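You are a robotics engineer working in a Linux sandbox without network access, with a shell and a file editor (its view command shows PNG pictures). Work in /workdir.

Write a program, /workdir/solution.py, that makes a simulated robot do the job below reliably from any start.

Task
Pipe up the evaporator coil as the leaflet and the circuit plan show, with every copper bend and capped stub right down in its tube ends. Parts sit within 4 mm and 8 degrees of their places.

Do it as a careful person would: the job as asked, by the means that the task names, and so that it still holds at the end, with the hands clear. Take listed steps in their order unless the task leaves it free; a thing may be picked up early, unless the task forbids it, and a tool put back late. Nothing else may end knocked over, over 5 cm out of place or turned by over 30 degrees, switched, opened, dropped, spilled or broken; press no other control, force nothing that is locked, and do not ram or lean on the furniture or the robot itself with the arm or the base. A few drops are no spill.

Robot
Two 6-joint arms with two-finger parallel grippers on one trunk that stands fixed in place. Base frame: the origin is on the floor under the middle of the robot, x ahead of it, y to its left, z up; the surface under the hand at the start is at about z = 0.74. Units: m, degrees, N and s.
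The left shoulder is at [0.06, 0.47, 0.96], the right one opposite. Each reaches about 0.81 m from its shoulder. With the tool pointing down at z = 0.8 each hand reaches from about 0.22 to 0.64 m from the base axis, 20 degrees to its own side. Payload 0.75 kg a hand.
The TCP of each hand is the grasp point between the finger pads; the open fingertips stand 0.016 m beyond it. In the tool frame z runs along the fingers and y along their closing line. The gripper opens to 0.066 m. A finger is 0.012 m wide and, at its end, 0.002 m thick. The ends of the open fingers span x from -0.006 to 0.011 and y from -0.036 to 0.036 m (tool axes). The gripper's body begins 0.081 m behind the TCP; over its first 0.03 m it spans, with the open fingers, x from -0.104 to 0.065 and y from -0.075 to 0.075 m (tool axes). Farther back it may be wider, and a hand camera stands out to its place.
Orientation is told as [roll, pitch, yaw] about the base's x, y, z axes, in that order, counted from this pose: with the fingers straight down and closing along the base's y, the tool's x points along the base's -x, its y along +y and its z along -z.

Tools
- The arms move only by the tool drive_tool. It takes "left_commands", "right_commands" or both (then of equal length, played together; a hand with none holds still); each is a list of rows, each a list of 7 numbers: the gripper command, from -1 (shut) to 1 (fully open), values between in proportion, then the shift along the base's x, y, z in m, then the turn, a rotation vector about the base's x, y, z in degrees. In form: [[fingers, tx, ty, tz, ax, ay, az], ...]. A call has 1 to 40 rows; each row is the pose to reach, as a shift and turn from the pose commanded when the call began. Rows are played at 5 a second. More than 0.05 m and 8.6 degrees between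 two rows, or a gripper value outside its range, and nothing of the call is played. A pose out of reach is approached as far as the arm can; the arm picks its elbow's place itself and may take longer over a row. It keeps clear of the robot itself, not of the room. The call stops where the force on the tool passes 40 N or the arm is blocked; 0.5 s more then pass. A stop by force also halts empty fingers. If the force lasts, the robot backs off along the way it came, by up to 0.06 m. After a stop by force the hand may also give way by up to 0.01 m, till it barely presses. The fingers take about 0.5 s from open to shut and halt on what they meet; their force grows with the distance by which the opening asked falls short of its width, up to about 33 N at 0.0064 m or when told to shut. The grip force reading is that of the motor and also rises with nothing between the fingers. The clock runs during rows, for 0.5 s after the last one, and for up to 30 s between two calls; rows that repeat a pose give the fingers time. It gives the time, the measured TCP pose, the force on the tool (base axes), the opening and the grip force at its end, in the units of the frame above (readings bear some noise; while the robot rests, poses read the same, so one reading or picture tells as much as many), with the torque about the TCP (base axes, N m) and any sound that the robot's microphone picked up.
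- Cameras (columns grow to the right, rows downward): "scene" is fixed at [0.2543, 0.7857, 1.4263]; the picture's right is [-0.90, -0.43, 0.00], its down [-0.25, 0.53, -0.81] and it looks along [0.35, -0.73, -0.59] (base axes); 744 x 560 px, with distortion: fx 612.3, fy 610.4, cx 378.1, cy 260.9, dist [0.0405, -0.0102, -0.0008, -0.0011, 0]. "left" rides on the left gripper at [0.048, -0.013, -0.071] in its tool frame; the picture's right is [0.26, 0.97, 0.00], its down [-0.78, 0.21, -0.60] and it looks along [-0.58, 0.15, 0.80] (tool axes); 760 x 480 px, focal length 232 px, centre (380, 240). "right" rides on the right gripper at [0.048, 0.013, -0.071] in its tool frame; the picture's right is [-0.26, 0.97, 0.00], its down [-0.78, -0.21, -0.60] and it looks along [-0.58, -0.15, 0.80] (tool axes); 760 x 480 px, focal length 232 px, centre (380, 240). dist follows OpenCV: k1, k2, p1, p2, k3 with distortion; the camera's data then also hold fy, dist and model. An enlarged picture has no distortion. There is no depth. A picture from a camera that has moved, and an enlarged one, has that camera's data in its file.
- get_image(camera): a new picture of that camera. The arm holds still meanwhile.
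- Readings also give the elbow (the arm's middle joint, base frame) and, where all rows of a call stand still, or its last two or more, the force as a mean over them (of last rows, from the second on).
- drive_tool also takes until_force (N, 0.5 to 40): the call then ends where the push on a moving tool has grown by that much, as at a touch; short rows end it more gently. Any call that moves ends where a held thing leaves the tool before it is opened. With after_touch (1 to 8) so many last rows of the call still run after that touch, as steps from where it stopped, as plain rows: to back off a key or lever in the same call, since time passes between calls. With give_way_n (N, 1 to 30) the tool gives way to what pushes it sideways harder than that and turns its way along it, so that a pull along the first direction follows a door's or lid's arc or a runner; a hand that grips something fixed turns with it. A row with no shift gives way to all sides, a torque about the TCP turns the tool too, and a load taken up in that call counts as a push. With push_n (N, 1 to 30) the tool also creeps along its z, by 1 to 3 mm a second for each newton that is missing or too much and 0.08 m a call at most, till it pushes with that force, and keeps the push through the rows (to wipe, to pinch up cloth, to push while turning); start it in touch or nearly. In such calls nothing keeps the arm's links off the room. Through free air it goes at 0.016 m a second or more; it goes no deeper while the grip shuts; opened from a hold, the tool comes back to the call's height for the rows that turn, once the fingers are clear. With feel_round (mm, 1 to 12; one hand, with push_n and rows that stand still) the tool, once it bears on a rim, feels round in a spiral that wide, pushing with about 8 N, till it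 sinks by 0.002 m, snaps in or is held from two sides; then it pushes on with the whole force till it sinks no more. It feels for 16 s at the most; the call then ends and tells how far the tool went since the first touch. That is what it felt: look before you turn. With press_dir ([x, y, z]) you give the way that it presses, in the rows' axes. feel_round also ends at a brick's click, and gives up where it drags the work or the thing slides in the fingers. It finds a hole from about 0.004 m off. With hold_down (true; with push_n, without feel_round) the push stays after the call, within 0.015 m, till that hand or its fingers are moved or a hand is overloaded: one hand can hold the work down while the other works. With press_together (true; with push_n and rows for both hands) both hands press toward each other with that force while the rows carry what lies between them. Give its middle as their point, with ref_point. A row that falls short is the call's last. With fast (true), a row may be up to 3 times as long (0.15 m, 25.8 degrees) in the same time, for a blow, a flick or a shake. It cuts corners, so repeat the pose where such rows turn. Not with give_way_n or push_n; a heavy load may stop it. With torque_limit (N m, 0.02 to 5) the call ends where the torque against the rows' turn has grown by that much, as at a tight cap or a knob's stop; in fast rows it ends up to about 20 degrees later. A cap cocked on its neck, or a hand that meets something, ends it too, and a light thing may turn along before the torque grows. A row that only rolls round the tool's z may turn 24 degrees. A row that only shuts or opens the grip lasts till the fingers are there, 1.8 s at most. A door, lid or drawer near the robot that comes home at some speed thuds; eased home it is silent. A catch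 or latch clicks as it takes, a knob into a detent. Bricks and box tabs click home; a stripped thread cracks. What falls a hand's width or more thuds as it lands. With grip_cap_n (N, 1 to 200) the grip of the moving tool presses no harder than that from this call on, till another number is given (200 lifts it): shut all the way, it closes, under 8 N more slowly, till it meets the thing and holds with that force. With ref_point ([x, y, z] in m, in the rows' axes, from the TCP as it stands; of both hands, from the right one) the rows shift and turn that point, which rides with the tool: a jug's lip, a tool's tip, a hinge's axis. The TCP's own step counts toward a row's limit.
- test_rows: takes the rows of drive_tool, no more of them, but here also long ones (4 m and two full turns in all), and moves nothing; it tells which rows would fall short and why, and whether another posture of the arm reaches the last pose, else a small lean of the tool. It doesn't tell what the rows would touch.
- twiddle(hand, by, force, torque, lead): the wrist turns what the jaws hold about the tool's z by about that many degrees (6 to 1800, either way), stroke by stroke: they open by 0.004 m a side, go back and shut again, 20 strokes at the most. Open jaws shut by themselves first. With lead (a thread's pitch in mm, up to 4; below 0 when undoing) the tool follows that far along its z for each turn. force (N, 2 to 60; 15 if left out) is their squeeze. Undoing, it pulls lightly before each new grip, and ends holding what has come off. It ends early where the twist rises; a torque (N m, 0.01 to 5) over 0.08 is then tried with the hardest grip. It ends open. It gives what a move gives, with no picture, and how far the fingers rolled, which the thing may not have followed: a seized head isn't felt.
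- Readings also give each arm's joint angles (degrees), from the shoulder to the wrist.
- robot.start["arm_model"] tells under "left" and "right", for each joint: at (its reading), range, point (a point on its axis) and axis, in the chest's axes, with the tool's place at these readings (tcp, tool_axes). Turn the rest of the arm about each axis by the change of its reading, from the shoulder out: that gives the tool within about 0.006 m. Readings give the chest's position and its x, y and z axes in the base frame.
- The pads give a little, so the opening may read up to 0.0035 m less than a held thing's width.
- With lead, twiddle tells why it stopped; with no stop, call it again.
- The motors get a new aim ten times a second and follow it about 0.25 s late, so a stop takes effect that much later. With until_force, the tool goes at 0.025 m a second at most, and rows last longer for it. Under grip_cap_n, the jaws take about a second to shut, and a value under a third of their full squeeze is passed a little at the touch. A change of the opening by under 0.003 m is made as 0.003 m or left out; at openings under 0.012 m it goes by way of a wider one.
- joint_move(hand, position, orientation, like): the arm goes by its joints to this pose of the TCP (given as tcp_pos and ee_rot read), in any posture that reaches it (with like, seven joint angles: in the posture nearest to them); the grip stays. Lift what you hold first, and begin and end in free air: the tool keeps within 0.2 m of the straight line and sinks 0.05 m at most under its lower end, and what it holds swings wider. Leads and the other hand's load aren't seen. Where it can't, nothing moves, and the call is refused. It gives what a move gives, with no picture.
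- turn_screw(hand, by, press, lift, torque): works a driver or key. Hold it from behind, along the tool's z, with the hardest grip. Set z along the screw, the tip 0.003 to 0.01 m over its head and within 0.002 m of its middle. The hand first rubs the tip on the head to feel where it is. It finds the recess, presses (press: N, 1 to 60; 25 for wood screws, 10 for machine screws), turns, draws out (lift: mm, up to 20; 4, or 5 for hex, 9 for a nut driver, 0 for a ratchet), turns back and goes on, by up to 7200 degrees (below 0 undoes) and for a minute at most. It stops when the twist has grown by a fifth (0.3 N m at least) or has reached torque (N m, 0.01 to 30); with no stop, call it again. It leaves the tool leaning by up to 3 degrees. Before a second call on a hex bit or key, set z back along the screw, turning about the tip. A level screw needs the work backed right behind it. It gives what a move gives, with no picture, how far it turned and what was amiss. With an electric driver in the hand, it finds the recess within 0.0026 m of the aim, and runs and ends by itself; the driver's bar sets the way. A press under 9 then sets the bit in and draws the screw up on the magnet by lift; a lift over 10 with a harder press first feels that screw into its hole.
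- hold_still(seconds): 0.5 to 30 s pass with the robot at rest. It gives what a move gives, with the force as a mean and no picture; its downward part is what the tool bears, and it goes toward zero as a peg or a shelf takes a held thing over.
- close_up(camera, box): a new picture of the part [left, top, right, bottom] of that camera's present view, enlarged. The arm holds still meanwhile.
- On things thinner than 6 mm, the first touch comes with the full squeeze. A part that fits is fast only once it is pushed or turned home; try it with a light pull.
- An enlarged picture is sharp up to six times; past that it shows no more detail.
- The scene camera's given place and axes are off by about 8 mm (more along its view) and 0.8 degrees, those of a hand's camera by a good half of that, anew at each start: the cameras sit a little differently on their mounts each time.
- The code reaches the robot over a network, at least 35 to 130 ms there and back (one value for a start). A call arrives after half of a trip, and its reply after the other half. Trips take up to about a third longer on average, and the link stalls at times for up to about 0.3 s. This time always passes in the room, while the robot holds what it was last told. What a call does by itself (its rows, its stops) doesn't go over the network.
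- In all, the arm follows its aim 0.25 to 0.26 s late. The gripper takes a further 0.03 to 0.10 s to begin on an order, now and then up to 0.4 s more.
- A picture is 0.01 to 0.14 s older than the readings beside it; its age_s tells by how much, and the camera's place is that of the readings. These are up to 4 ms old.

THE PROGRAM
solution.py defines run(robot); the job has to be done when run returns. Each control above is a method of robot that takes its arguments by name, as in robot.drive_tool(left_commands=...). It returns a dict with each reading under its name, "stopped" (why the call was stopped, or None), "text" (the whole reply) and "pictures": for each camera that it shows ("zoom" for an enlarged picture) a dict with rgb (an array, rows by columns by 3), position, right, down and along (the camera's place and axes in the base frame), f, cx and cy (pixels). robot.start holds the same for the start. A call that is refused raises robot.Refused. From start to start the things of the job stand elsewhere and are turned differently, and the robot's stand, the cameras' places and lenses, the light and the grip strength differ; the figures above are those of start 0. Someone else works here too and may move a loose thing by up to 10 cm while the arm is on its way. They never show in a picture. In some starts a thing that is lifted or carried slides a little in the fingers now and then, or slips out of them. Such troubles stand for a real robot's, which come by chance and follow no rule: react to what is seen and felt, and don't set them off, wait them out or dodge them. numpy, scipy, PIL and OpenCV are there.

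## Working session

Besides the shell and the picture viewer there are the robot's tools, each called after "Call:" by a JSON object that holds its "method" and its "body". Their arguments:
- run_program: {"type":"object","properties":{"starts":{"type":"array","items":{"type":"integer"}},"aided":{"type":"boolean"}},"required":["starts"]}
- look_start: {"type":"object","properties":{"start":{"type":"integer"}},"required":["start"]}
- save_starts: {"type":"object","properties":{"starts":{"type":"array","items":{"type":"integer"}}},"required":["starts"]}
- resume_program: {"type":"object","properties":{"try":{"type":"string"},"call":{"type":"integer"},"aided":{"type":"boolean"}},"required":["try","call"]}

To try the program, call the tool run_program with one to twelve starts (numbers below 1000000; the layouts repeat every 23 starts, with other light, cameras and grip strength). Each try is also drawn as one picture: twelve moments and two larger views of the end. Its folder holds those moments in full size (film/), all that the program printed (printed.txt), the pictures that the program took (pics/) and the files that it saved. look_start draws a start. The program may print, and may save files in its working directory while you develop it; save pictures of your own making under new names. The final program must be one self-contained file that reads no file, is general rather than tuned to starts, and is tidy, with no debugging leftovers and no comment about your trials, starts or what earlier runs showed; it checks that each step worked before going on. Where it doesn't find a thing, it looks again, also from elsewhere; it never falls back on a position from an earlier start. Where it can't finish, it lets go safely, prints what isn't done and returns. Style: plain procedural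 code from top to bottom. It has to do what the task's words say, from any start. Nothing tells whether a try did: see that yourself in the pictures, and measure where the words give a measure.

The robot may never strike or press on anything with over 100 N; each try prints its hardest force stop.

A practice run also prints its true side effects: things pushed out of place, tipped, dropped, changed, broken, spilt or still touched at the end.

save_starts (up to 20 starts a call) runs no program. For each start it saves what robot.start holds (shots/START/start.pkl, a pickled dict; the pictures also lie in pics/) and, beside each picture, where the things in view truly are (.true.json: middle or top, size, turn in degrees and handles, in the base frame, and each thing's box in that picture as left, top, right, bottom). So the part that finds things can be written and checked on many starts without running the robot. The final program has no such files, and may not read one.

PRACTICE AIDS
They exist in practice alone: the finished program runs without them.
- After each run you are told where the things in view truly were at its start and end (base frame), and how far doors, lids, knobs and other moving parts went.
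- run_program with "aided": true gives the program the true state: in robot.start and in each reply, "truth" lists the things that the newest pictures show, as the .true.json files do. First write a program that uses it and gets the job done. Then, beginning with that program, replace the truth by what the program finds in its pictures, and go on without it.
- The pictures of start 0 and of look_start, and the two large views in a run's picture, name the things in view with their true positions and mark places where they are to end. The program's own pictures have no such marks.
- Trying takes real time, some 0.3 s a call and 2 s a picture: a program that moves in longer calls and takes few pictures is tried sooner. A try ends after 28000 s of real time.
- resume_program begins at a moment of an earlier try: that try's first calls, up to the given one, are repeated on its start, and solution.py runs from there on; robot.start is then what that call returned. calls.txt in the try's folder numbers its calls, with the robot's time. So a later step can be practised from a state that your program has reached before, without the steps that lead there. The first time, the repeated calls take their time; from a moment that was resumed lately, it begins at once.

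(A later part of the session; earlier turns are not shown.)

```bash
cd /workdir && cat src/10_basics.py src/20_shapes.py
```

```text
"""Pipes up the evaporator coil with the bends and stubs that stand beside it.

The cameras' pictures are matched against outlines of the coil and the parts.
That gives where everything is, and also how each arm differs from its readings.
Each part is picked, handed to the other arm if need be, measured in the fingers,
lowered into its tube ends and checked. Lengths are in m and angles in radians.
"""
import cv2
import numpy as np
from scipy.linalg import block_diag
from scipy.spatial import cKDTree
from scipy.spatial.transform import Rotation

# ---------------------------------------------------------------- the job

# The circuit plan in the leaflet's order. Tube ends are (row, column), with
# row 2 at the yellow front edge and column 0 on the left.
PLAN = [
    ("short", [(0, 1), (0, 2)]), ("short", [(0, 5), (0, 6)]), ("short", [(2, 1), (2, 2)]),
    ("short", [(0, 4), (1, 4)]), ("short", [(0, 3), (1, 3)]), ("short", [(0, 0), (1, 0)]),
    ("short", [(1, 5), (2, 5)]), ("short", [(1, 7), (2, 7)]),
    ("long", [(1, 2), (2, 3)]), ("long", [(1, 6), (0, 7)]),
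    ("blue", [(1, 1)]), ("blue", [(2, 6)]), ("red", [(2, 4)]), ("red", [(2, 0)]),
]
PITCH = 0.05                # between tube ends, and between the bends in a block
SPAN = {"short": PITCH, "long": PITCH * 2 ** 0.5}
TUBE = 0.0062               # radius of the copper tube
LEG = 0.024                 # straight length of a bend's legs
TABLE = 0.74
MOUTH = 0.865               # height of the tube ends' rims
DEPTH = 0.012               # how far a part goes into a tube end
GRID = np.array([[[(1 - r) * PITCH, (3.5 - c) * PITCH, 0] for c in range(8)] for r in range(3)])
SIDE = {"left": 1, "right": -1}
OTHER = {"left": "right", "right": "left"}
UP = np.array([0.0, 0.0, 1.0])

rng = np.random.default_rng(0)
coil = {"kind": "coil", "T": None}
blocks, parts, last_seen, arms, cameras = [], [], [], {}, {}


class Setback(Exception):
    """A step went wrong; the job goes on from what is then seen."""


class DeadEnd(Exception):
    """The job can't be finished."""


# ---------------------------------------------------------------- poses as 4 x 4 matrices

inv = np.linalg.inv


def norm(v):
    return np.linalg.norm(v, axis=-1)


def unit(v):
    return v / np.maximum(norm(v), 1e-12)[..., None]


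def ramp(x, zero, one):
    return np.clip((x - zero) / (one - zero), 0, 1)


def turn(vector):
    return Rotation.from_rotvec(vector).as_matrix()


def pose(axes, place):
    T = np.zeros(np.broadcast_shapes(np.shape(axes)[:-2], np.shape(place)[:-1]) + (4, 4))
    T[..., :3, :3], T[..., :3, 3], T[..., 3, 3] = axes, place, 1
    return T


def shift(vector):
    return pose(np.eye(3), vector)


def raised(T, by):
    return shift(by * UP) @ T


def backed(T, by):
    return T @ shift(-by * UP)


def level(place, yaw):
    return pose(turn(np.multiply.outer(yaw, UP)), place)


def apply(T, points):
    place = T[..., :3, 3] if np.ndim(points) == 1 else T[..., None, :3, 3]
    return points @ T[..., :3, :3].swapaxes(-1, -2) + place


def motion(step, pivot=np.zeros(3)):
    """A shift (step[:3]) and a turn (step[3:]) about the pivot."""
    R = turn(step[..., 3:])
    return pose(R, pivot + step[..., :3] - R @ pivot)


def motion_in(frame, step):
    """A shift and a turn along and about the axes of a frame."""
    return frame @ motion(step) @ inv(frame)


def difference(A, B):
    """The shift and turn that lead from pose B to pose A."""
    R = A[..., :3, :3] @ B[..., :3, :3].swapaxes(-1, -2)
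    return np.concatenate([A[..., :3, 3] - B[..., :3, 3], Rotation.from_matrix(R).as_rotvec()], -1)


def spread(place, angle):
    """Standard deviations of a pose, from m and degrees."""
    return np.r_[np.broadcast_to(place, 3), np.radians(np.broadcast_to(angle, 3))]


# ---------------------------------------------------------------- shapes of the things

def tube(centres, axes, radii, colour):
    """A body made of a chain of circles. Its sharp edges come with the normals of their two faces."""
    first = unit(np.cross(axes, [0.36, 0.93, 0.05]))
    angle = np.linspace(0, 2 * np.pi, 28, endpoint=False)[:, None]
    out = first[:, None] * np.cos(angle) + np.cross(axes, first)[:, None] * np.sin(angle)
    rings = centres[:, None] + radii[:, None, None] * out
    flare = np.r_[np.pi / 2, np.arctan2(np.diff(radii), norm(np.diff(centres, axis=0))), -np.pi / 2]
    sharp = np.diff(flare) < -0.01
    faces = [out * np.cos(one)[:, None, None] - (axes * np.sin(one)[:, None])[:, None]
             for one in (flare[:-1], flare[1:])]
    return dict(centres=centres, axes=axes, radii=radii, rings=rings, colour=colour,
                edge=rings[sharp].reshape(-1, 3), faces=np.array(faces)[:, sharp].reshape(2, -1, 3),
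                tangent=np.cross(axes[:, None], out)[sharp].reshape(-1, 3))


def turned(profile, colour, place=np.zeros(3)):
    """An upright round body, from (height, radius) pairs."""
    heights, radii = np.array(profile).T
    return tube(place + np.outer(heights, UP), np.tile(UP, (len(radii), 1)), radii, colour)


def bend(span):
    """A bend in the x-z plane, its origin midway between its feet."""
    angle = np.r_[0, 0, 0, np.linspace(0, np.pi, 17), np.pi, np.pi, np.pi]
    across, height = span / 2 * np.cos(angle), LEG + span / 2 * np.sin(angle)
    height[:3] = height[:-4:-1] = 0, 0.0016, LEG / 2
    return tube(np.c_[across, 0 * angle, height], np.c_[-np.sin(angle), 0 * angle, np.cos(angle)],
                TUBE - 0.001 * (height == 0), "copper")


def stub(colour):
    return [turned([(0, TUBE - 0.001), (0.0016, TUBE), (0.014, TUBE), (0.028, TUBE)], "copper"),
            turned([(0.028, 0.0088), (0.035, 0.0088)], "brass"),
            turned([(0.0353, 0.009), (0.0367, 0.0105), (0.0595, 0.0105), (0.0625, 0.0088)], colour)]


def slab(low, high, colour):
    corners = np.array([[low[0], low[1]], [high[0], low[1]], [high[0], high[1]], [low[0], high[1]]])
    rings = np.array([np.c_[corners, np.full(4, z)] for z in (low[2], high[2])])
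    edge, tangent = [], []
    for a, b in zip(rings.reshape(-1, 3), np.roll(rings, 1, 1).reshape(-1, 3)):
        n = int(norm(b - a) / 0.006)
        edge.append(a + np.outer((np.arange(n) + 0.5) / n, b - a))
        tangent.append(np.tile(unit(b - a), (n, 1)))
    edge, tangent = np.vstack(edge), np.vstack(tangent)
    faces = np.array([np.cross(UP, tangent), np.where(edge[:, 2:] > low[2], UP, -UP)])
    return dict(rings=rings, colour=colour, edge=edge, faces=faces, tangent=tangent)


TUBE_END = [(-0.020, 0.0063), (-0.0165, 0.0063), (-0.013, 0.0074), (-0.003, 0.0074), (0, 0.009)]
COIL_BOX = ([-0.082, -0.21, TABLE - MOUTH], [0.082, 0.21, -0.02])
STAND_BOX = ([0.217, -0.5, TABLE - MOUTH], [0.5, 0.5, 0.3])
BLOCK_BOX = ([-0.052, -0.145, 0], [0.052, 0.145, 0.02])
BLOCK_SLOTS = shift([[0, (k - 2.5) * PITCH, 0.0075] for k in range(6)])
SHAPES = {
    "short": [bend(SPAN["short"])], "long": [bend(SPAN["long"])], "red": stub("red"), "blue": stub("blue"),
    "block": [slab(*BLOCK_BOX, "wood")],
    "coil": [turned(TUBE_END, "copper", place) for place in GRID.reshape(-1, 3)]
            + [slab([-0.082, -0.21, -0.0201], [-0.070, 0.21, -0.02], "yellow")],
}


def feet(kind):
    return np.outer([0.5, -0.5], [SPAN[kind], 0, 0]) if kind in SPAN else np.zeros((1, 3))


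def top(kind):
    return (LEG + SPAN[kind] / 2 + TUBE if kind in SPAN else 0.062) * UP


def middle(part):
    return apply(part["T"], top(part["kind"]) / 2)


def beads(kind):
    """Balls as thick as the tube that together fill a part."""
    if kind in SPAN:
        return SHAPES[kind][0]["centres"]
    cap = [[x, y, z] for x, y in ((0.004, 0), (-0.004, 0), (0, 0.004), (0, -0.004)) for z in (0.041, 0.056)]
    return np.r_[np.outer([0.002, 0.012, 0.022, 0.032], UP), cap]


def seat(ends):
    """The pose of a part that is right down in these tube ends."""
    places = apply(coil["T"], np.array([GRID[end] for end in ends]))
    across = places[0] - places[-1]
    return level(places.mean(0) - DEPTH * UP, np.arctan2(across[1], across[0]))


def alike(kind, T):
    """The poses in which a part looks as it does at T."""
    count = 2 if kind in SPAN else 18
    return T @ level(np.zeros(3), np.arange(count) * 2 * np.pi / count)


def tilt(part):
    return np.arccos(min(part["T"][2, 2], 1))


def off_centre(part, ends):
    """How far the part's feet are beside the middles of these tube ends, at the most."""
    places, wanted = (apply(T, feet(part["kind"]))[:, :2] for T in (part["T"], seat(ends)))
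    return norm(places[:, None] - wanted).min(1).max()


def depth_in(part, ends):
    """How deep the part's higher foot is in these tube ends; not above 0 if it isn't in them."""
    depth = MOUTH - apply(part["T"], feet(part["kind"]))[:, 2].max()
    return depth if off_centre(part, ends) < 0.003 + min(depth, DEPTH) / 2 else 0


def is_in(part, ends):
    return depth_in(part, ends) > 0 and tilt(part) < np.radians(8 + 1000 * depth_in(part, ends))


def is_deep(part, ends, slack=1):
    return depth_in(part, ends) > DEPTH - 0.0013 * slack


def is_down(part, ends, slack=1):
    return is_deep(part, ends, slack) and tilt(part) < np.radians(3.2) * slack


def things():
    return [coil] + blocks + parts


def among(thing, group):
    return any(thing is member for member in group)


def inside_box(points, T, box):
    """Signed distance of points from a box at the pose T."""
    local = apply(inv(T), points)
    beyond = np.maximum(box[0] - local, local - box[1])
    return norm(np.maximum(beyond, 0)) + np.minimum(beyond.max(-1), 0)
```

```bash
cd /workdir && cat src/30_vision.py src/40_arm.py
```

```text
# ---------------------------------------------------------------- pictures

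def hues(image):
    """Red over green and green over blue, as logarithms, which shade leaves alone."""
    log = np.log(image + 8)
    return log[..., 0] - log[..., 1], log[..., 1] - log[..., 2]


def white_balance(picture):
    """Gains that give the blue-grey table top the same colour in every camera."""
    image = cv2.blur(picture["rgb"].astype(np.float32), (5, 5))
    a, b = hues(image)
    table = (a < -0.03) & (b < -0.02) & (a > -0.35) & (b > -0.35) & (image[..., 1] > 70)
    gain = np.array([125, 142, 160]) / np.median(image[table], 0) if table.sum() > 2000 else np.ones(3)
    return (gain / gain.mean()).astype(np.float32)


def given_pose(picture):
    axes = np.array([picture["right"], picture["down"], picture["along"]]).T
    return pose(Rotation.from_matrix(axes).as_matrix(), picture["position"])


def view_of(picture, gain, T):
    """A picture seen from the pose T, with how much each pixel is like each colour."""
    rgb, f, cx, cy = picture["rgb"], picture["f"], picture["cx"], picture["cy"]
    if "dist" in picture:
        lens, ideal = (np.array([[f, 0, cx], [0, fy, cy], [0, 0, 1]]) for fy in (picture["fy"], f))
        rgb = cv2.undistort(rgb, lens, np.array(picture["dist"], float), None, ideal)
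    image = cv2.GaussianBlur(rgb.astype(np.float32) * gain, (0, 0), 0.7)
    a, b = hues(cv2.GaussianBlur(image, (0, 0), 0.6))
    rust, light = a - 0.5 * b, image.max(2)
    red = ramp(a - 1.5 * b, 0.35, 0.5) * ramp(a, 0.45, 0.6) * np.maximum(ramp(light, 90, 120), ramp(b, 0.25, 0.1))
    copper = ramp(rust, 0.08, 0.18) * ramp(a + b, 0.15, 0.3) * ramp(light, 25, 45) * (1 - red)
    square = np.ones((9, 9), np.uint8)
    glint = cv2.morphologyEx(ramp(light, 205, 235), cv2.MORPH_TOPHAT, square)
    dull = 0.6 * ramp(rust, 0.03, 0.12) * ramp(np.abs(b), 0.2, 0.1) * ramp(light, 45, 70) * (1 - red)
    copper = np.max([copper, dull, glint * cv2.dilate(copper, square)], 0)
    like = dict(red=red, copper=copper, blue=ramp(b, -0.16, -0.34),
                yellow=ramp(b - a, 0.2, 0.4) * ramp(light, 90, 130),
                wood=ramp(a + b, 0.3, 0.5) * ramp(rust, -0.2, -0.1) * ramp(rust, 0.22, 0.14) * ramp(light, 60, 90),
                finger=ramp(light, 80, 60) * ramp(a, -0.1, -0.03) * (1 - copper))
    return dict(T=T, f=f, centre=np.array([cx, cy]) - 0.5, image=image, like=like, doubt=0.002)


def project(view, points):
    local = apply(inv(view["T"]), points)
    return view["f"] * local[..., :2] / np.maximum(local[..., 2:], 1e-3) + view["centre"], local[..., 2]


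def sample(image, pixels):
    flat = pixels.reshape(-1, 2)
    padded = np.r_[flat, np.zeros((1000 - len(flat) % 1000, 2))].astype(np.float32).reshape(-1, 1000, 2)
    values = cv2.remap(image, padded, None, cv2.INTER_LINEAR).reshape(-1, *image.shape[2:])
    return values[:len(flat)].reshape(pixels.shape[:-1] + image.shape[2:])


def paint(view, bodies):
    """A picture of the number (from 1) of the (thing, body) pair that each pixel should show."""
    labels = np.zeros(view["arms"].shape, np.uint8)
    pieces = []
    for number, (thing, body) in enumerate(bodies, 1):
        rings = apply(thing["T"], body["rings"])
        pixels, depth = project(view, rings)
        if (pixels.max((0, 1)) < 0).any() or (pixels.min((0, 1)) > labels.shape[::-1]).any():
            continue
        far = norm((rings[1:] + rings[:-1]).mean(1) / 2 - view["T"][:3, 3]) + 10 * ("radii" not in body)
        corners = np.round(pixels * 16).astype(np.int32)
        pieces += [(far[k], number, corners[k:k + 2].reshape(-1, 2)) for k in range(len(far))
                   if depth[k:k + 2].min() > 0.004]
    for _, number, corners in sorted(pieces, key=lambda piece: -piece[0]):
        cv2.fillConvexPoly(labels, cv2.convexHull(corners), number, 8, 4)
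    return labels


def outline(body, T, eye):
    """Points and directions on a body's sharp edges and on its flanks as seen from the eye."""
    eye = apply(inv(T), eye)
    on_rim = (body["faces"] * (eye - body["edge"])).sum(2).prod(0) < 0
    points, tangents = [body["edge"][on_rim]], [body["tangent"][on_rim]]
    if "radii" in body:
        length = norm(np.diff(body["centres"], axis=0))
        at = np.concatenate([k + (np.arange(n) + 0.5) / n for k, n in enumerate(np.round(length / 0.002))])
        k, share = at.astype(int), at[:, None] % 1
        centre, axis, radius = (x[k] * (1 - share) + x[k + 1] * share
                                for x in (body["centres"], body["axes"], body["radii"][:, None]))
        slope = (np.diff(body["radii"])[k] / length[k])[:, None]
        sight = eye - centre
        height = (sight * axis).sum(1, keepdims=True)
        sight -= height * axis
        cos = (radius + slope * height) / np.maximum(norm(sight)[:, None], 1e-6)
        seen = np.abs(cos[:, 0]) < 0.95
        for side in (1, -1):
            out = cos * unit(sight) + side * np.sqrt(np.clip(1 - cos ** 2, 0, 1)) * unit(np.cross(axis, sight))
            points.append((centre + radius * out)[seen])
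            tangents.append((axis + slope * out)[seen])
    return apply(T, np.vstack(points)), np.vstack(tangents) @ T[:3, :3].T


def behind_coil(eye, points):
    eye, points = (apply(inv(coil["T"]), x) for x in (eye, points))
    crossing = (np.array(COIL_BOX)[:, None] - eye) / (points - eye + 1e-9)
    enter, leave = crossing.min(0).max(1), crossing.max(0).min(1)
    return (enter < leave) & (enter > 0) & (enter < 0.98)


def sunk(points):
    """Whether points of a part are down in a tube end or in a block."""
    local = apply(inv(coil["T"]), points)
    in_tube = (local[:, 2] < 0.001) & (norm(local[:, None, :2] - GRID.reshape(-1, 3)[:, :2]).min(1) < 0.01)
    return np.any([in_tube] + [inside_box(points, block["T"], BLOCK_BOX) < 0.001 for block in blocks], 0)


def contour(view, group):
    """Where the group's things should stand out in the picture against another colour."""
    bodies = [(thing, body) for thing in group + [t for t in things() if not among(t, group)]
              for body in SHAPES[thing["kind"]]]
    labels = paint(view, bodies)
    colours = np.array([""] + [body["colour"] for _, body in bodies])
    points, tangents, own = [], [], []
    for number, (thing, body) in enumerate(bodies, 1):
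        if among(thing, group) and body["colour"] != "brass":
            X, along = outline(body, thing["T"], view["T"][:3, 3])
            shown = np.full(len(X), True) if thing["kind"] in ("coil", "block") else ~sunk(X)
            points.append(X[shown]), tangents.append(along[shown]), own.append(np.full(shown.sum(), number))
    points, tangents, own = np.vstack(points), np.vstack(tangents), np.concatenate(own)
    pixels, depth = project(view, points)
    normal = unit(project(view, points + 1e-4 * tangents)[0] - pixels)[:, ::-1] * [1, -1]
    size = np.array(labels.shape[::-1])

    def label(offset):
        column, row = np.round(pixels + offset * normal).clip(0, size - 1).astype(int).T
        return labels[row, column]

    normal[label(2.5) == own] *= -1
    keep = ((depth > 0.02) & (pixels > 4).all(1) & (pixels < size - 5).all(1) & (label(-1.5) == own)
            & (colours[label(1.5)] != colours[own]) & (colours[label(3)] != colours[own])
            & (depth < sample(view["arms"], pixels)) & ~behind_coil(view["T"][:3, 3], points))
    found = dict(points=points, pixels=pixels, normal=normal, depth=depth, colour=colours[own])
    return {name: values[keep] for name, values in found.items()}


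def edges(view, group, reach):
    """For the group's contour points, how many pixels away the picture's edge lies, within reach m."""
    found = contour(view, group)
    found["reach"] = np.clip(reach * view["f"] / found["depth"], 1.5, 25)
    widest = np.ceil(found["reach"].max(initial=2)) + 4
    offsets = np.arange(-widest, widest + 0.1, 0.5)
    lines = found["pixels"][:, None] + offsets[:, None] * found["normal"][:, None]
    profile, finger = sample(view["image"], lines), sample(view["like"]["finger"], lines)
    like = np.zeros_like(finger)
    for colour in set(found["colour"]):
        like[found["colour"] == colour] = sample(view["like"][colour], lines[found["colour"] == colour])
    slope, offsets = norm(profile[:, 2:] - profile[:, :-2])[:, 4:-4], offsets[5:-5]
    score = (slope ** 0.3 * (slope > 3) * np.clip(like[:, :-10] - like[:, 10:], 0, 1) * (1 - finger[:, 10:])
             * np.exp(-0.5 * (offsets / found["reach"][:, None]) ** 2))[:, 1:-1]
    score *= (slope[:, 1:-1] >= slope[:, :-2]) & (slope[:, 1:-1] > slope[:, 2:])
    best = score.argmax(1) + 1
    before, peak, after = (slope[np.arange(len(best)), best + k] for k in (-1, 0, 1))
    found["offset"] = offsets[best] + 0.25 * (before - after) / np.minimum(before - 2 * peak + after, -1e-6) + 0.25
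    matched = score.max(1) > 0.5
    hidden = finger[:, np.array([-6, 6]) + finger.shape[1] // 2].max(1) > 0.5
    return {name: values[matched] for name, values in found.items()}, int((matched | ~hidden).sum())


def sensitivity(view, found, frame):
    """Pixels that each contour point moves along its normal, per shift and turn in the frame."""
    local, normal = apply(inv(view["T"]), found["points"]), found["normal"]
    pull = np.c_[normal, -(normal * local[:, :2]).sum(1) / local[:, 2]] * view["f"] / local[:, 2:]
    pull = pull @ view["T"][:3, :3].T @ frame[:3, :3]
    return np.c_[pull, np.cross(apply(inv(frame), found["points"]), pull)]


def search(views, group, frame, sigma):
    """The shift and turn, roughly, that lays the group best on its colours."""
    contours = []
    for view in views:
        found = contour(view, group)
        some = rng.permutation(len(found["points"]))[:250]
        contours.append({name: values[some] for name, values in found.items()})
    mean, cover = np.zeros(6), np.diag(sigma ** 2)
    for margin in np.linspace(0.005, 0.0025, 5):
        steps = np.r_[[mean], rng.multivariate_normal(mean, cover, 1000)]
        score = -0.5 * ((steps / sigma) ** 2).sum(1)
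        for view, found in zip(views, contours):
            pixels = project(view, apply(motion_in(frame, steps), found["points"]))[0]
            out = found["normal"] * (margin * view["f"] / found["depth"])[:, None]
            for colour in set(found["colour"]):
                inner, outer = (sample(view["like"][colour], (pixels + side * out)[:, found["colour"] == colour])
                                for side in (-1, 1))
                score += (inner * (1 - outer)).sum(1)
        best = steps[np.argsort(-score)[:40]]
        mean, cover = best[:5].mean(0), 1.3 * np.cov(best.T) + 0.003 * np.diag(sigma ** 2)
    return best[0]


def match(views, group, frame, sigma, rough=False, move_camera=False):
    """Moves the group (or else the camera) till its contour lies on the pictures' edges.

    sigma tells how far it may be off in the frame. Several views may also shift by their doubt.
    Returns how many contour points agree in the end, what share of those in sight that is,
    and the covariance of the result.
    """
    def move(step):
        moved = motion_in(frame, step[:6])
        for item in views if move_camera else group:
            item["T"] = (inv(moved) if move_camera else moved) @ item["T"]
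        for view, slip in zip(views, step[6:].reshape(-1, 3)):
            view["T"] = shift(-frame[:3, :3] @ slip) @ view["T"]

    doubts = np.repeat([view["doubt"] if len(views) > 1 else 1e-6 for view in views], 3)
    total, prior = np.zeros(6 + len(doubts)), np.diag(1 / np.r_[sigma, doubts] ** 2)
    if rough:
        total[:6] = search(views, group, frame, sigma)
        move(total)
    for reach in (0.003, 0.002, 0.001, 0.001):
        found, in_sight = zip(*(edges(view, group, reach) for view in views))
        each = [sensitivity(view, one, frame) for view, one in zip(views, found)]
        rows = np.c_[np.vstack(each), block_diag(*(one[:, :3] for one in each))]
        offset, reach_px = (np.concatenate([one[name] for one in found]) for name in ("offset", "reach"))
        noise = np.concatenate([np.hypot(0.9, 0.00025 * view["f"] / one["depth"]) for view, one in zip(views, found)])
        scale, step = np.maximum(0.8, reach_px / 3), np.zeros_like(total)
        for power in (1, 1, 2, 2, 2, 2):
            weighted = rows.T / noise ** 2 / (1 + ((offset - rows @ step) / scale) ** 2) ** power
            cover = inv(weighted @ rows + prior)
            step = cover @ (weighted @ offset - prior @ total)
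        move(step)
        total = total + step
    agree = int((np.abs(offset - rows @ step) < 1.5 * scale).sum())
    return dict(count=agree, in_sight=sum(in_sight), share=agree / max(sum(in_sight), 1), cover=cover)


def merit(result):
    """Contour points that agree, less half of those that are in sight and don't."""
    return result["count"] * (1.5 - 0.5 / max(result["share"], 0.05))


def best_match(views, group, guesses):
    """Matches from each guess (pose of the group's first thing, frame, sigma) till one fits well.

    The first guess is tried as it is and then with a search; the best result is kept.
    """
    items, tries = group + views, []
    before = [item["T"] for item in items]
    for number, (T, frame, sigma) in enumerate(guesses[:1] + guesses):
        for item, old in zip(items, before):
            item["T"] = T @ inv(before[0]) @ old if among(item, group) else old
        result = match(views, group, frame, sigma, rough=number > 0)
        tries.append((merit(result) - 2 * number, result, [item["T"] for item in items]))
        if result["share"] > 0.8 and result["count"] > 40:
            break
    _, result, poses = max(tries, key=lambda one: one[0])
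    for item, T in zip(items, poses):
        item["T"] = T
    return result


# ---------------------------------------------------------------- the arms

UPPER, KINK, FORE, HAND = np.hypot(0.3, 0.05955), np.arctan2(0.05955, 0.3), 0.3, 0.1997
TOOL_DOWN = np.diag([-1.0, 1.0, -1.0])
LOWEST = np.radians([-120, -70, 24, -125, 10, -168])
HIGHEST = np.radians([120, 68.5, 150, 125, 122, 168])
WIDE, SHUT = 0.066, 0.0
# How far an arm may be from its readings: its base, its camera's mount,
# the zero of each joint, and how each joint yields per N m of load.
ERROR_SIGMA = np.r_[spread([0.03, 0.03, 0.004], [0.4, 0.4, 2]), spread(0.005, 0.5),
                    np.radians([0.7, 0.7, 0.7, 2.5, 2.5, 2.5, 0.01, 0.1, 0.1, 0.6, 0.6, 0.6])]


def shoulder(hand):
    return np.array([0.06, 0.47 * SIDE[hand], 0.96])


def about(axis, angle):
    return turn(np.multiply.outer(angle, np.eye(3)[axis]))


def forward(hand, q):
    """The tool's pose, the elbow's and wrist's places, and gravity's torque on each joint."""
    waist = about(2, q[..., 0])
    upper, fore = waist @ about(1, q[..., 1] + KINK), waist @ about(1, q[..., 1] + q[..., 2])
    rolled = fore @ about(2, q[..., 3])
    axes = rolled @ about(1, q[..., 4]) @ about(2, q[..., 5])
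    elbow = shoulder(hand) + UPPER * upper[..., 2]
    wrist = elbow + FORE * fore[..., 2]
    on_wrist = axes[..., 2] - 0.05 * axes[..., 0]
    on_elbow = on_wrist + 3.3 * fore[..., 2]
    on_shoulder = on_elbow + 5 * upper[..., 2]
    hinges = np.stack([waist[..., 2], waist[..., 1], waist[..., 1], fore[..., 2], rolled[..., 1], axes[..., 2]], -2)
    levers = np.stack([on_shoulder, on_shoulder, on_elbow, on_wrist, on_wrist, on_wrist], -2)
    return pose(axes, wrist + HAND * axes[..., 2]), elbow, wrist, -np.cross(hinges, levers)[..., 2]


def backward(hand, T):
    wrist = T[..., :3, 3] - HAND * T[..., :3, 2] - shoulder(hand)
    reach = norm(wrist)
    lean, heading = np.arccos(wrist[..., 2] / reach), np.arctan2(wrist[..., 1], wrist[..., 0])
    inner = np.arccos(np.clip((reach ** 2 + UPPER ** 2 - FORE ** 2) / (2 * reach * UPPER), -1, 1))
    outer = np.arccos(np.clip((reach ** 2 - UPPER ** 2 + FORE ** 2) / (2 * reach * FORE), -1, 1))
    W = (about(2, heading) @ about(1, lean + outer)).swapaxes(-1, -2) @ T[..., :3, :3]
    return np.stack([heading, lean - inner - KINK, inner + outer + KINK, np.arctan2(W[..., 1, 2], W[..., 0, 2]),
                     np.arccos(np.clip(W[..., 2, 2], -1, 1)), np.arctan2(W[..., 2, 1], -W[..., 2, 0])], -1)


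def base(hand, errors=None):
    return motion((arms[hand]["errors"] if errors is None else errors)[:6], np.array([0.55, 0, 0.9]))


def modelled_tool(hand, q, errors):
    return base(hand, errors) @ forward(hand, q + errors[12:18] + errors[18:] * forward(hand, q)[3])[0]


def mount(hand, errors=None):
    return arms[hand]["mount"] @ motion((arms[hand]["errors"] if errors is None else errors)[6:12])


def tool(hand, q=None):
    """Where the tool truly is at the joint readings q, or now."""
    arm = arms[hand]
    return arm["fix"] @ modelled_tool(hand, arm["q"] if q is None else q, arm["errors"])


def joints(hand, T):
    """The joint readings at which the tool truly is at T."""
    errors = arms[hand]["errors"]
    q = backward(hand, inv(arms[hand]["fix"] @ base(hand)) @ T)
    return q - errors[12:18] - errors[18:] * forward(hand, q)[3]


def calibrate(hand):
    """Fits the arm's errors to all the places from which its camera has seen the coil."""
    arm = arms[hand]
    q, seen, weight = (np.array(column) for column in zip(*arm["sightings"]))

    def misfit(errors):
        off = difference(modelled_tool(hand, q, errors) @ mount(hand, errors), seen)
        return np.einsum("nij,nj->ni", weight, off)

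    for _ in range(3):
        off = misfit(arm["errors"])
        slopes = np.stack([(misfit(arm["errors"] + d) - off) / 1e-3 for d in 1e-3 * np.diag(ERROR_SIGMA)], -1)
        trust = 1 / np.sqrt(1 + (off ** 2).sum(1, keepdims=True) / 25)
        rows = np.r_[(slopes * trust[..., None]).reshape(-1, 24), np.eye(24)]
        wanted = np.r_[(off * trust).ravel(), arm["errors"] / ERROR_SIGMA]
        arm["errors"] = arm["errors"] - ERROR_SIGMA * np.linalg.lstsq(rows, wanted, rcond=None)[0]


def read_pose(reply, hand):
    axes = Rotation.from_euler("xyz", reply[hand + "_ee_rot"], degrees=True).as_matrix() @ TOOL_DOWN
    return pose(axes, reply[hand + "_tcp_pos"])


def carry_along():
    for hand, arm in arms.items():
        if arm["holds"] is not None:
            arm["holds"]["T"] = tool(hand) @ arm["holds"]["grip"]


def take_readings(reply):
    for hand, arm in arms.items():
        arm["q"], arm["opening"] = backward(hand, read_pose(reply, hand)), reply[hand + "_opening"]
    carry_along()


def holder():
    return next((hand for hand, arm in arms.items() if arm["holds"] is not None), None)


def lose(part):
    """Forgets a part that is no longer where it was."""
    last_seen.append(middle(part))
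    parts[:] = [other for other in parts if other is not part]
    for arm in arms.values():
        if arm["holds"] is part:
            arm["holds"] = None


def set_up(robot):
    for name, picture in robot.start["pictures"].items():
        cameras[name] = dict(gain=white_balance(picture), picture=picture, T=given_pose(picture))
    for hand in SIDE:
        T = read_pose(robot.start, hand)
        arms[hand] = dict(mount=inv(T) @ cameras[hand]["T"], errors=np.zeros(24), fix=np.eye(4), sightings=[],
                          way=np.zeros(6), doubt=0.5, asked=WIDE, holds=None)
    take_readings(robot.start)
    for hand, arm in arms.items():
        arm["command"] = forward(hand, arm["q"] - lag(hand, arm["q"], arm["way"]))[0]


# The joints sag under their load and trail their command by their friction.
SAG = np.radians([0, 0.198, 0.155, 0.53, 0.3, 0])
FRICTION = np.radians([0.286, 0.129, 0.424, 0.118, 0.108, 0.23])
FRICTION_PER_LOAD = np.radians([0, 0.091, 0, 0, 0, 0])
SCATTER = np.radians([0.06, 0.08, 0.1, 0.2, 0.17, 0.2])


def lag(hand, q, way):
    """Reading less command, for joints that last turned the given way (1 or -1)."""
    load = forward(hand, q)[3]
    return SAG * load - way * (FRICTION + FRICTION_PER_LOAD * np.abs(load))


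def play(robot, hand, commands):
    """Sends the commanded poses as rows."""
    arm = arms[hand]
    for first in range(0, len(commands), 22):
        steps = difference(commands[first:first + 22], arm["command"])
        rows = np.c_[np.full(len(steps), arm["asked"] / 0.033 - 1), steps[:, :3], np.degrees(steps[:, 3:])]
        reply = robot.drive_tool(**{hand + "_commands": rows.tolist()})
        take_readings(robot.hold_still(seconds=1) if reply["stopped"] else reply)
        arm["command"] = commands[first:first + 22][-1]
        if reply["stopped"]:
            arm["command"], arm["doubt"] = forward(hand, arm["q"] - lag(hand, arm["q"], 0))[0], 1
        if arm["holds"] is not None and arm["opening"] < 0.005:
            lose(arm["holds"])
            raise Setback("a part slipped out of the fingers")
        if reply["stopped"]:
            raise Setback(f"the {hand} arm was stopped: {reply['stopped']}")


def follow(robot, hand, path, touching=False):
    """Takes the joints along a path of readings, one row for each."""
    arm = arms[hand]
    since, ways = arm["q"], []
    for k in range(len(path)):
        ahead = path[min(k + 2, len(path) - 1)] - since
        turning = np.abs(ahead) > SCATTER
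        arm["way"], since = np.where(turning, np.sign(ahead), arm["way"]), np.where(turning, path[k], since)
        ways.append(arm["way"])
    path, ways = np.vstack([arm["q"], path]), np.vstack([0.8 * ways[0], ways])
    commands = np.concatenate([[arm["command"]], forward(hand, path - lag(hand, path, ways))[0]])
    rows = []
    for a, b in zip(commands, commands[1:]):
        step = difference(b, a)
        rows.extend(line(a, b, int(max(norm(step[:3]) / 0.045, norm(step[3:]) / np.radians(6.5))) + 1))
    play(robot, hand, np.array(rows))
    if touching:
        return
    surprise = difference(forward(hand, arm["q"])[0], forward(hand, path[-1])[0])
    if norm(surprise[:3]) > 0.013 and arm["doubt"] < 0.5:
        arm["doubt"] = 1
        raise Setback(f"the {hand} arm was held up")
    # The robot doesn't tell its commanded pose, so the reckoned one is trimmed by the readings.
    arm["command"] = motion(arm["doubt"] * surprise, arm["command"][:3, 3]) @ arm["command"]
    arm["doubt"] = max(0.25, arm["doubt"] / 2)


def line(start, goal, count):
    shares = np.linspace(0, 1, count + 1)[1:, None]
    step = difference(goal, start)
    return pose(turn(shares * step[3:]) @ start[:3, :3], start[:3, 3] + shares * step[:3])


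def move(robot, hand, goal, stride=0.008, touching=False):
    """Moves the tool along a straight line, by about stride for each row."""
    step = difference(goal, tool(hand))
    count = int((norm(step[:3]) + 0.1 * norm(step[3:])) / stride) + 1
    follow(robot, hand, joints(hand, line(tool(hand), goal, count)), touching)


def settle(robot, hand, goal, within):
    """Moves till the tool is within those distances of the goal, along the goal's axes."""
    for _ in range(4):
        if (np.abs(apply(inv(goal), tool(hand)[:3, 3])) < within).all():
            return
        move(robot, hand, goal, 0.005)


def press(robot, hand, goal, force):
    """Holds the tool right over the goal and lets it bear straight down with about that force."""
    goal = raised(goal, tool(hand)[2, 3] - goal[2, 3])
    arm, q = arms[hand], joints(hand, goal)
    lever = (forward(hand, q + 1e-4 * np.eye(6))[0][:, 2, 3] - forward(hand, q)[0][2, 3]) / 1e-4
    arm["way"] = np.clip((joints(hand, raised(goal, -0.005)) - arm["q"]) / SCATTER, -1, 1) * (force > 0)
    end = q - lag(hand, q, arm["way"]) - SAG * lever * force
    play(robot, hand, forward(hand, np.linspace(backward(hand, arm["command"]), end, 6)[1:])[0])


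def set_fingers(robot, hand, opening):
    arms[hand]["asked"] = opening
    play(robot, hand, np.array([arms[hand]["command"]] * 2))
```

```bash
cd /workdir && cat src/50_plan.py src/60_look.py
```

```text
# ---------------------------------------------------------------- keeping clear

PARKED = np.radians([0, -30, 115, 0, 70, 0])
TABLE_BOX = ([-2, -2, 0], [2, 2, TABLE])
PLATFORM_BOX = ([-1, -1, 0], [0.175, 1, 0.838])
# Cross-sections of a finger in mm: z, then x from and to, then y from and to beyond the opening.
FINGER = [(14, 0, 9, 0, 3), (10, -3, 10, 0.5, 4.5), (4, -6, 11, 1, 7), (-4, -9, 13, 2, 10), (-13, -13, 14, 3, 14),
          (-25, -18, 16, 4, 20), (-40, -24, 22, 5, 26), (-54, -30, 28, 6, 28), (-70, -21, 20, 7, 28)]


def hand_balls(hand, opening):
    """Balls (x, y, z, radius) in the tool's frame that fill the hand and its camera."""
    balls = [(x, side * (500 * opening + (y0 + y1) / 2), z, (y1 - y0) / 2)
             for side in (1, -1) for z, x0, x1, y0, y1 in FINGER
             for x in np.linspace(x0 + (y1 - y0) / 2, x1 - (y1 - y0) / 2, 3)]
    balls += [(x, y, z, 10) for x in (-12, 8) for z in (-86, -97) for y in np.linspace(-67, 67, 9)]
    balls += [(x, y * SIDE[hand], z, r) for x, y, z, r in ((52, -14, -81, 14), (36, -10, -84, 7), (24, -6, -86, 7))]
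    balls += [(x, 0, z, r) for x, z, r in ((22, -100, 14), (-30, -97, 14), (-88, -116, 32), (-55, -125, 14),
                                           (-10, -122, 32), (0, -160, 40), (0, -200, 40))]
    return np.array(balls) / 1000


def arm_balls(hand, T, opening=None, load=None):
    """Centres and radii of balls that fill the arm, and a part at the poses load, for tool poses T."""
    balls = hand_balls(hand, max(arms[hand]["opening"], arms[hand]["asked"]) if opening is None else opening)
    _, elbow, wrist, _ = forward(hand, backward(hand, inv(base(hand)) @ T))
    links = [wrist + share * (elbow - wrist) for share in np.linspace(0.15, 1, 7)]
    links += [elbow + share * (shoulder(hand) - elbow) for share in np.linspace(0.2, 1, 5)]
    centres = [apply(T, balls[:, :3]), apply(base(hand), np.stack(links, -2))]
    radii = [balls[:, 3], np.full(len(links), 0.04)]
    if load is not None:
        centres.append(apply(T @ load["grip"], beads(load["kind"])))
        radii.append(np.full(len(beads(load["kind"])), TUBE))
    return np.concatenate(centres, -2), np.concatenate(radii)


def trees(centres, radii):
    """Balls sorted by their size, ready for finding the nearest."""
    sizes = np.array([0.002, 0.004, TUBE, 0.008, 0.011, 0.015, 0.033, 0.041])
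    group = np.searchsorted(sizes, radii)
    return [(cKDTree(centres[group == k]), sizes[k]) for k in set(group)]


def obstacles(without=None, arm=None):
    """Balls and boxes that fill all but one part, and an arm given as (hand, tool pose)."""
    rims = GRID.reshape(-1, 1, 3) + [[x, y, -0.006] for x, y in ((0.003, 0), (-0.003, 0), (0, 0.003), (0, -0.003))]
    points = [apply(coil["T"], rims.reshape(-1, 3))]
    points += [apply(part["T"], beads(part["kind"])) for part in parts if part is not without]
    balls = [(cKDTree(np.vstack(points)), TUBE)] + (trees(*arm_balls(*arm)) if arm else [])
    boxes = [(coil["T"], COIL_BOX), (coil["T"], STAND_BOX), (np.eye(4), TABLE_BOX)]
    return balls, boxes + [(block["T"], BLOCK_BOX) for block in blocks]


def surroundings(hand):
    return obstacles(arms[hand]["holds"], (OTHER[hand], tool(OTHER[hand])))


def distance(points, around):
    balls, boxes = around
    return np.min([tree.query(points, distance_upper_bound=0.1)[0] - radius for tree, radius in balls]
                  + [inside_box(points, T, box) for T, box in boxes], 0)


def clearance(hand, T, around, opening=None, load=None, sway=0):
    """The least room round the arm at tool poses T, should the hand also turn by the angle sway."""
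    centres, radii = arm_balls(hand, T, opening, load)
    room = np.minimum(distance(centres, around), inside_box(centres, base(hand), PLATFORM_BOX)) - radii
    return (room - sway * np.clip(norm(centres - T[..., None, :3, 3]) - 0.02, 0, 0.15)).min(-1)


def strain(hand, T):
    """0 where the arm takes a pose with ease, more near its limits and infinite beyond them."""
    q = joints(hand, T)
    room = np.minimum(q - LOWEST, HIGHEST - q)
    effort = ramp(room, np.radians([20, 20, 45, 20, 24, 23]), 0) ** 2 @ [1, 1.5, 3, 1, 1.5, 1.5]
    return np.where(room.min(-1) > 0, effort, np.inf)


def through(waypoints):
    """Joint readings along straight legs between waypoints, easing in and out."""
    weights = np.array([0.8, 0.7, 0.6, 0.45, 0.45, 0.35])
    marks = np.r_[0, np.cumsum(norm(np.diff(waypoints, axis=0) * weights))]
    time = np.linspace(0, 1, int(marks[-1] / 0.04) + 4)[1:]
    done = marks[-1] * (time - 0.12 * np.sin(2 * np.pi * time) * min(1, 0.4 / max(marks[-1], 1e-6)))
    return np.array([np.interp(done, marks, joint) for joint in np.transpose(waypoints)]).T


def route(hand, goal):
    """A path of joint readings from here to the goal that keeps clear, or None."""
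    around, load = surroundings(hand), arms[hand]["holds"]
    ends = np.array([tool(hand), goal])
    at_ends = clearance(hand, ends, around, load=load)

    def is_clear(waypoints):
        path = through(waypoints)
        T = tool(hand, np.r_[path, (path + np.r_[waypoints[:1], path[:-1]]) / 2])
        from_ends = norm(T[:, None, :3, 3] - ends[:, :3, 3])
        needed = np.minimum(0.025, (np.minimum(0.6 * at_ends, at_ends) - 0.001 + 0.15 * from_ends).min(1))
        return (clearance(hand, T, around, load=load) > needed).all()

    first, last = arms[hand]["q"], joints(hand, goal)
    if is_clear([first, last]):
        return through([first, last])
    back = unit((shoulder(hand) - ends[:, :3, 3]) * [1, 1, 0])
    for attempt in range(80):
        rise, retreat = rng.uniform(0, 0.06 + 0.002 * attempt, (2, 2, 1))
        vias = shift(rise * UP + retreat * back + rng.normal(0, 0.0006 * attempt, (2, 3))) @ ends
        vias[:, 2, 3] = np.maximum(vias[:, 2, 3], rng.uniform(0.85, 1.03))
        waypoints = [first, *joints(hand, vias).clip(LOWEST, HIGHEST), last]
        if is_clear(waypoints):
            return through(waypoints)
    return None


def travel(robot, hand, goals):
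    """Takes the tool to the first of the goals to which a clear way is found; returns that one."""
    arms[hand]["fix"] = np.eye(4)
    for goal in goals:
        path = route(hand, goal)
        if path is not None:
            follow(robot, hand, path)
            return goal
    raise Setback(f"no clear way for the {hand} arm")


def park(robot, hand):
    if norm(arms[hand]["q"] - PARKED) > 0.1:
        arms[hand]["fix"] = np.eye(4)
        travel(robot, hand, [tool(hand, PARKED)])


def vantages(hand, point, near, far, count=1000):
    """Tool poses within reach and in the clear from which the hand's camera has the point in view."""
    sight = unit(rng.normal(size=(count, 3)) * [1, 1, 0.5] - UP + 0.5 * unit(point - shoulder(hand)))
    y = unit(np.cross(sight, UP) + rng.normal(0, 0.35, (count, 3)))
    y = unit(y - sight * (y * sight).sum(1, keepdims=True))
    axes = np.stack([np.cross(-y, sight), -y, sight], -1) @ about(1, np.radians(12))
    T = pose(axes, point - sight * rng.uniform(near, far, (count, 1)) - axes @ mount(hand)[:3, 3])
    T = T[(strain(hand, T) < 0.5) & (sight[:, 2] < -0.5) & (np.abs(joints(hand, T)[:, 3::2]) < [1.0, 1.3]).all(1)]
    return T[clearance(hand, T, surroundings(hand), WIDE) > 0.04] if len(T) else T


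# ---------------------------------------------------------------- looking

READING_SIGMA = spread(0.0004, 0.12)


def camera_pose(camera):
    return tool(camera) @ mount(camera) if camera in arms else cameras[camera]["T"]


def arm_depths(view, shape, poses):
    """A picture of how far from the camera each pixel meets an arm, with the tools at these poses."""
    angle = np.linspace(0, 2 * np.pi, 12, endpoint=False)
    depths, pieces, finger = np.full(shape, 9, np.float32), [], 3 * len(FINGER)
    for hand, T in poses.items():
        centres, radii = arm_balls(hand, T, arms[hand]["opening"])
        pixels, depth = project(view, centres)
        rims = pixels[:, None] + np.c_[np.cos(angle), np.sin(angle)] * (radii * view["f"] / depth)[:, None, None]
        joined = [slice(first + k, first + k + 6) for first in (0, finger) for k in range(0, finger - 3, 3)]
        for some in joined + [slice(k, k + 1) for k in range(2 * finger, len(radii))]:
            if (depth[some] > 2 * radii[some] + 0.005).all():
                pieces.append((depth[some].mean(), rims[some].reshape(-1, 2).astype(np.int32)))
    for depth, corners in sorted(pieces, key=lambda piece: -piece[0]):
        cv2.fillConvexPoly(depths, cv2.convexHull(corners), depth)
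    return depths


def photo(robot, camera, at=None, size=0.2):
    """A view from a camera; with at, an enlarged one that is about size m high there."""
    whole = cameras[camera]["picture"]
    if at is None:
        reply = robot.get_image(camera=camera)
    else:
        lens = dict(T=camera_pose(camera), f=whole["f"], centre=np.array([whole["cx"], whole["cy"]]))
        pixel, depth = project(lens, at)
        full = np.array(whole["rgb"].shape[1::-1])
        half = full / 2 * np.clip(size * whole["f"] / max(depth, 0.01) / full[1], 1 / 6, 1)
        middle = pixel.clip(half, full - half)
        reply = robot.close_up(camera=camera, box=[int(x) for x in (*(middle - half), *(middle + half))])
    view = view_of(reply["pictures"][camera if at is None else "zoom"], cameras[camera]["gain"], camera_pose(camera))
    view["arms"] = arm_depths(view, view["image"].shape[:2], {hand: tool(hand) for hand in SIDE})
    return view


def landmarks():
    return [coil] + [part for part in parts if part.get("ends")]


def align(view, frame, sigma, rough=False):
    return match([view], landmarks(), frame, sigma, rough, move_camera=True)


def align_from_afar(view, sigma):
    """Finds a camera's pose from a rough one, trying the grid's neighbouring fits too."""
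    frame, fine = shift(coil["T"][:3, 3]), spread(0.005, 1.5)
    best = align(view, frame, sigma, rough=True)
    for _ in range(3):
        start = view["T"]
        for row, column in ((1, 0), (-1, 0), (0, 1), (0, -1)):
            trial = dict(view, T=shift(coil["T"][:3, :3] @ [row * PITCH, column * PITCH, 0]) @ start)
            result = align(trial, frame, fine, rough=True)
            if merit(result) > merit(best) + 10:
                best, view["T"] = result, trial["T"]
        if view["T"] is start:
            break
    return align(view, frame, fine)


def trust(hand, view):
    """Takes the pose of a view from the hand's camera as the truth about the hand."""
    arms[hand]["fix"] = view["T"] @ inv(camera_pose(hand)) @ arms[hand]["fix"]


def look(robot, hand, at=None, size=0.18):
    """A view from a hand's camera, whose pose is set right by the coil where that is in sight."""
    arm, view = arms[hand], photo(robot, hand, at, size)
    expected, known = view["T"], len(arm["sightings"])
    frame = shift((coil["T"] if known < 4 else tool(hand))[:3, 3])
    if known == 0:
        result = align_from_afar(view, spread(0.025, 2.5))
    elif known < 4:
        result = align(view, frame, spread(0.007, 1.2), rough=True)
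    else:
        result = align(view, frame, spread(0.0015, 0.35))
        if result["share"] < 0.6 and result["count"] > 60:
            view["T"] = expected
            result = align(view, frame, spread(0.003, 0.7), rough=True)
    if result["count"] < 50 or result["share"] < 0.5:
        return dict(view, T=expected)
    if result["count"] > 150 and all(norm(arm["q"] - q) > 0.2 for q, _, _ in arm["sightings"]):
        lever = np.eye(6)
        lever[:3, 3:] = np.cross(view["T"][:3, 3] - frame[:3, 3], np.eye(3))
        cover = 3 * lever @ result["cover"][:6, :6] @ lever.T + np.diag(READING_SIGMA ** 2)
        arm["sightings"].append((arm["q"], view["T"], inv(np.linalg.cholesky(cover))))
        calibrate(hand)
    trust(hand, view)
    carry_along()
    return dict(view, doubt=0.0004)


def overview(robot, at, size=0.18):
    """An enlarged view from the scene camera, set right by the coil where that is in sight."""
    view = photo(robot, "scene", at, size)
    result = align(view, shift(at), spread(0.001, 0.05))
    if result["count"] < 50 or result["share"] < 0.5:
        return dict(view, T=camera_pose("scene"))
    return dict(view, doubt=0.0004)


def new_vantage(robot, hand, point, near, far, used):
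    """Moves the hand to see the point, in a posture unlike the used ones; tells whether it can."""
    T = vantages(hand, point, near, far)
    if len(T):
        q = joints(hand, T)
        novelty = np.min([norm(q - other) for other in used], 0) if used else T[:, 2, 3] * 5 - norm(q[:, 3:6:2])
        travel(robot, hand, T[np.argsort(-novelty)[:8]])
        used.append(arms[hand]["q"])
    return len(T) > 0


def insight(camera, poses, part):
    """What a camera would tell of the part's pose, with the tools at these poses."""
    view = dict(T=poses[camera] @ mount(camera) if camera in arms else camera_pose(camera), f=1, centre=0)
    pixel, depth = project(view, middle(part))
    view.update(f=2500 * depth, centre=150 - 2500 * depth * pixel)
    view["arms"] = arm_depths(view, (300, 300), poses)
    rows = sensitivity(view, contour(view, [part]), part["T"])
    return rows.T @ rows


def watch(robot, hand, part, T):
    """Takes the hand to where its camera will best see the part, once the other hand has brought that to T."""
    now, part["T"] = part["T"], T
    poses = {OTHER[hand]: T @ inv(now) @ tool(OTHER[hand])}
    known = np.diag(spread(0.003, 5) ** -2) + 0.1 * insight(OTHER[hand], poses, part)
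    places = vantages(hand, middle(part), 0.17, 0.55, 3000)
    places, blur = places[norm(places[:, :3, 3] - tool(hand)[:3, 3]) > 0.06][:80], []
    for place in places:
        seen = [insight(camera, {**poses, hand: place}, part) for camera in (hand, "scene")]
        blur.append(np.diag(inv(known + seen[0] + 0.4 * seen[1]))[:5] @ [1, 1, 1, 0.002, 0.002]
                    * (0.3 + norm(place[:3, 3] - T[:3, 3])))
    part["T"] = now
    travel(robot, hand, places[np.argsort(blur)[:8]])


def lying_flat(hand, part):
    """The pose of a held bend, should it have rolled till it lies flat between the fingers."""
    normal = part["grip"][:3, 1] * np.sign(part["grip"][1, 1])
    roll = unit(np.cross(normal, [0, 1, 0])) * np.arccos(min(normal[1], 1))
    return tool(hand) @ pose(turn(roll), np.zeros(3)) @ part["grip"]


def measure(robot, part, home=None):
    """Finds the pose of a part with all three cameras. It is in a hand, at home, or in between."""
    hand, guesses = holder(), []
    views = {camera: look(robot, camera, None if camera == hand else middle(part)) for camera in SIDE}
    if home is not None:
        guesses.append((home, home, spread([0.001, 0.001, 0.005], [4, 4, 1.5])))
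    if hand:
        guesses.insert(0, (part["T"], tool(hand), spread([0.003, 0.002, 0.003], [3, 4, 3])))
        guesses.append((part["T"], tool(hand), spread([0.01, 0.003, 0.01], [10, 15, 10])))
    if hand and part["kind"] in SPAN:
        guesses.append((lying_flat(hand, part), tool(hand), spread([0.004, 0.003, 0.004], 8)))
    before = part["T"]
    result = best_match([*views.values(), overview(robot, middle(part))], [part], guesses)
    if result["count"] < 30 or result["share"] < 0.5:
        part["T"] = before
        raise Setback("the part can't be made out")
    for camera, view in views.items():
        trust(camera, view)
    if hand:
        part["grip"] = inv(tool(hand)) @ part["T"]
```

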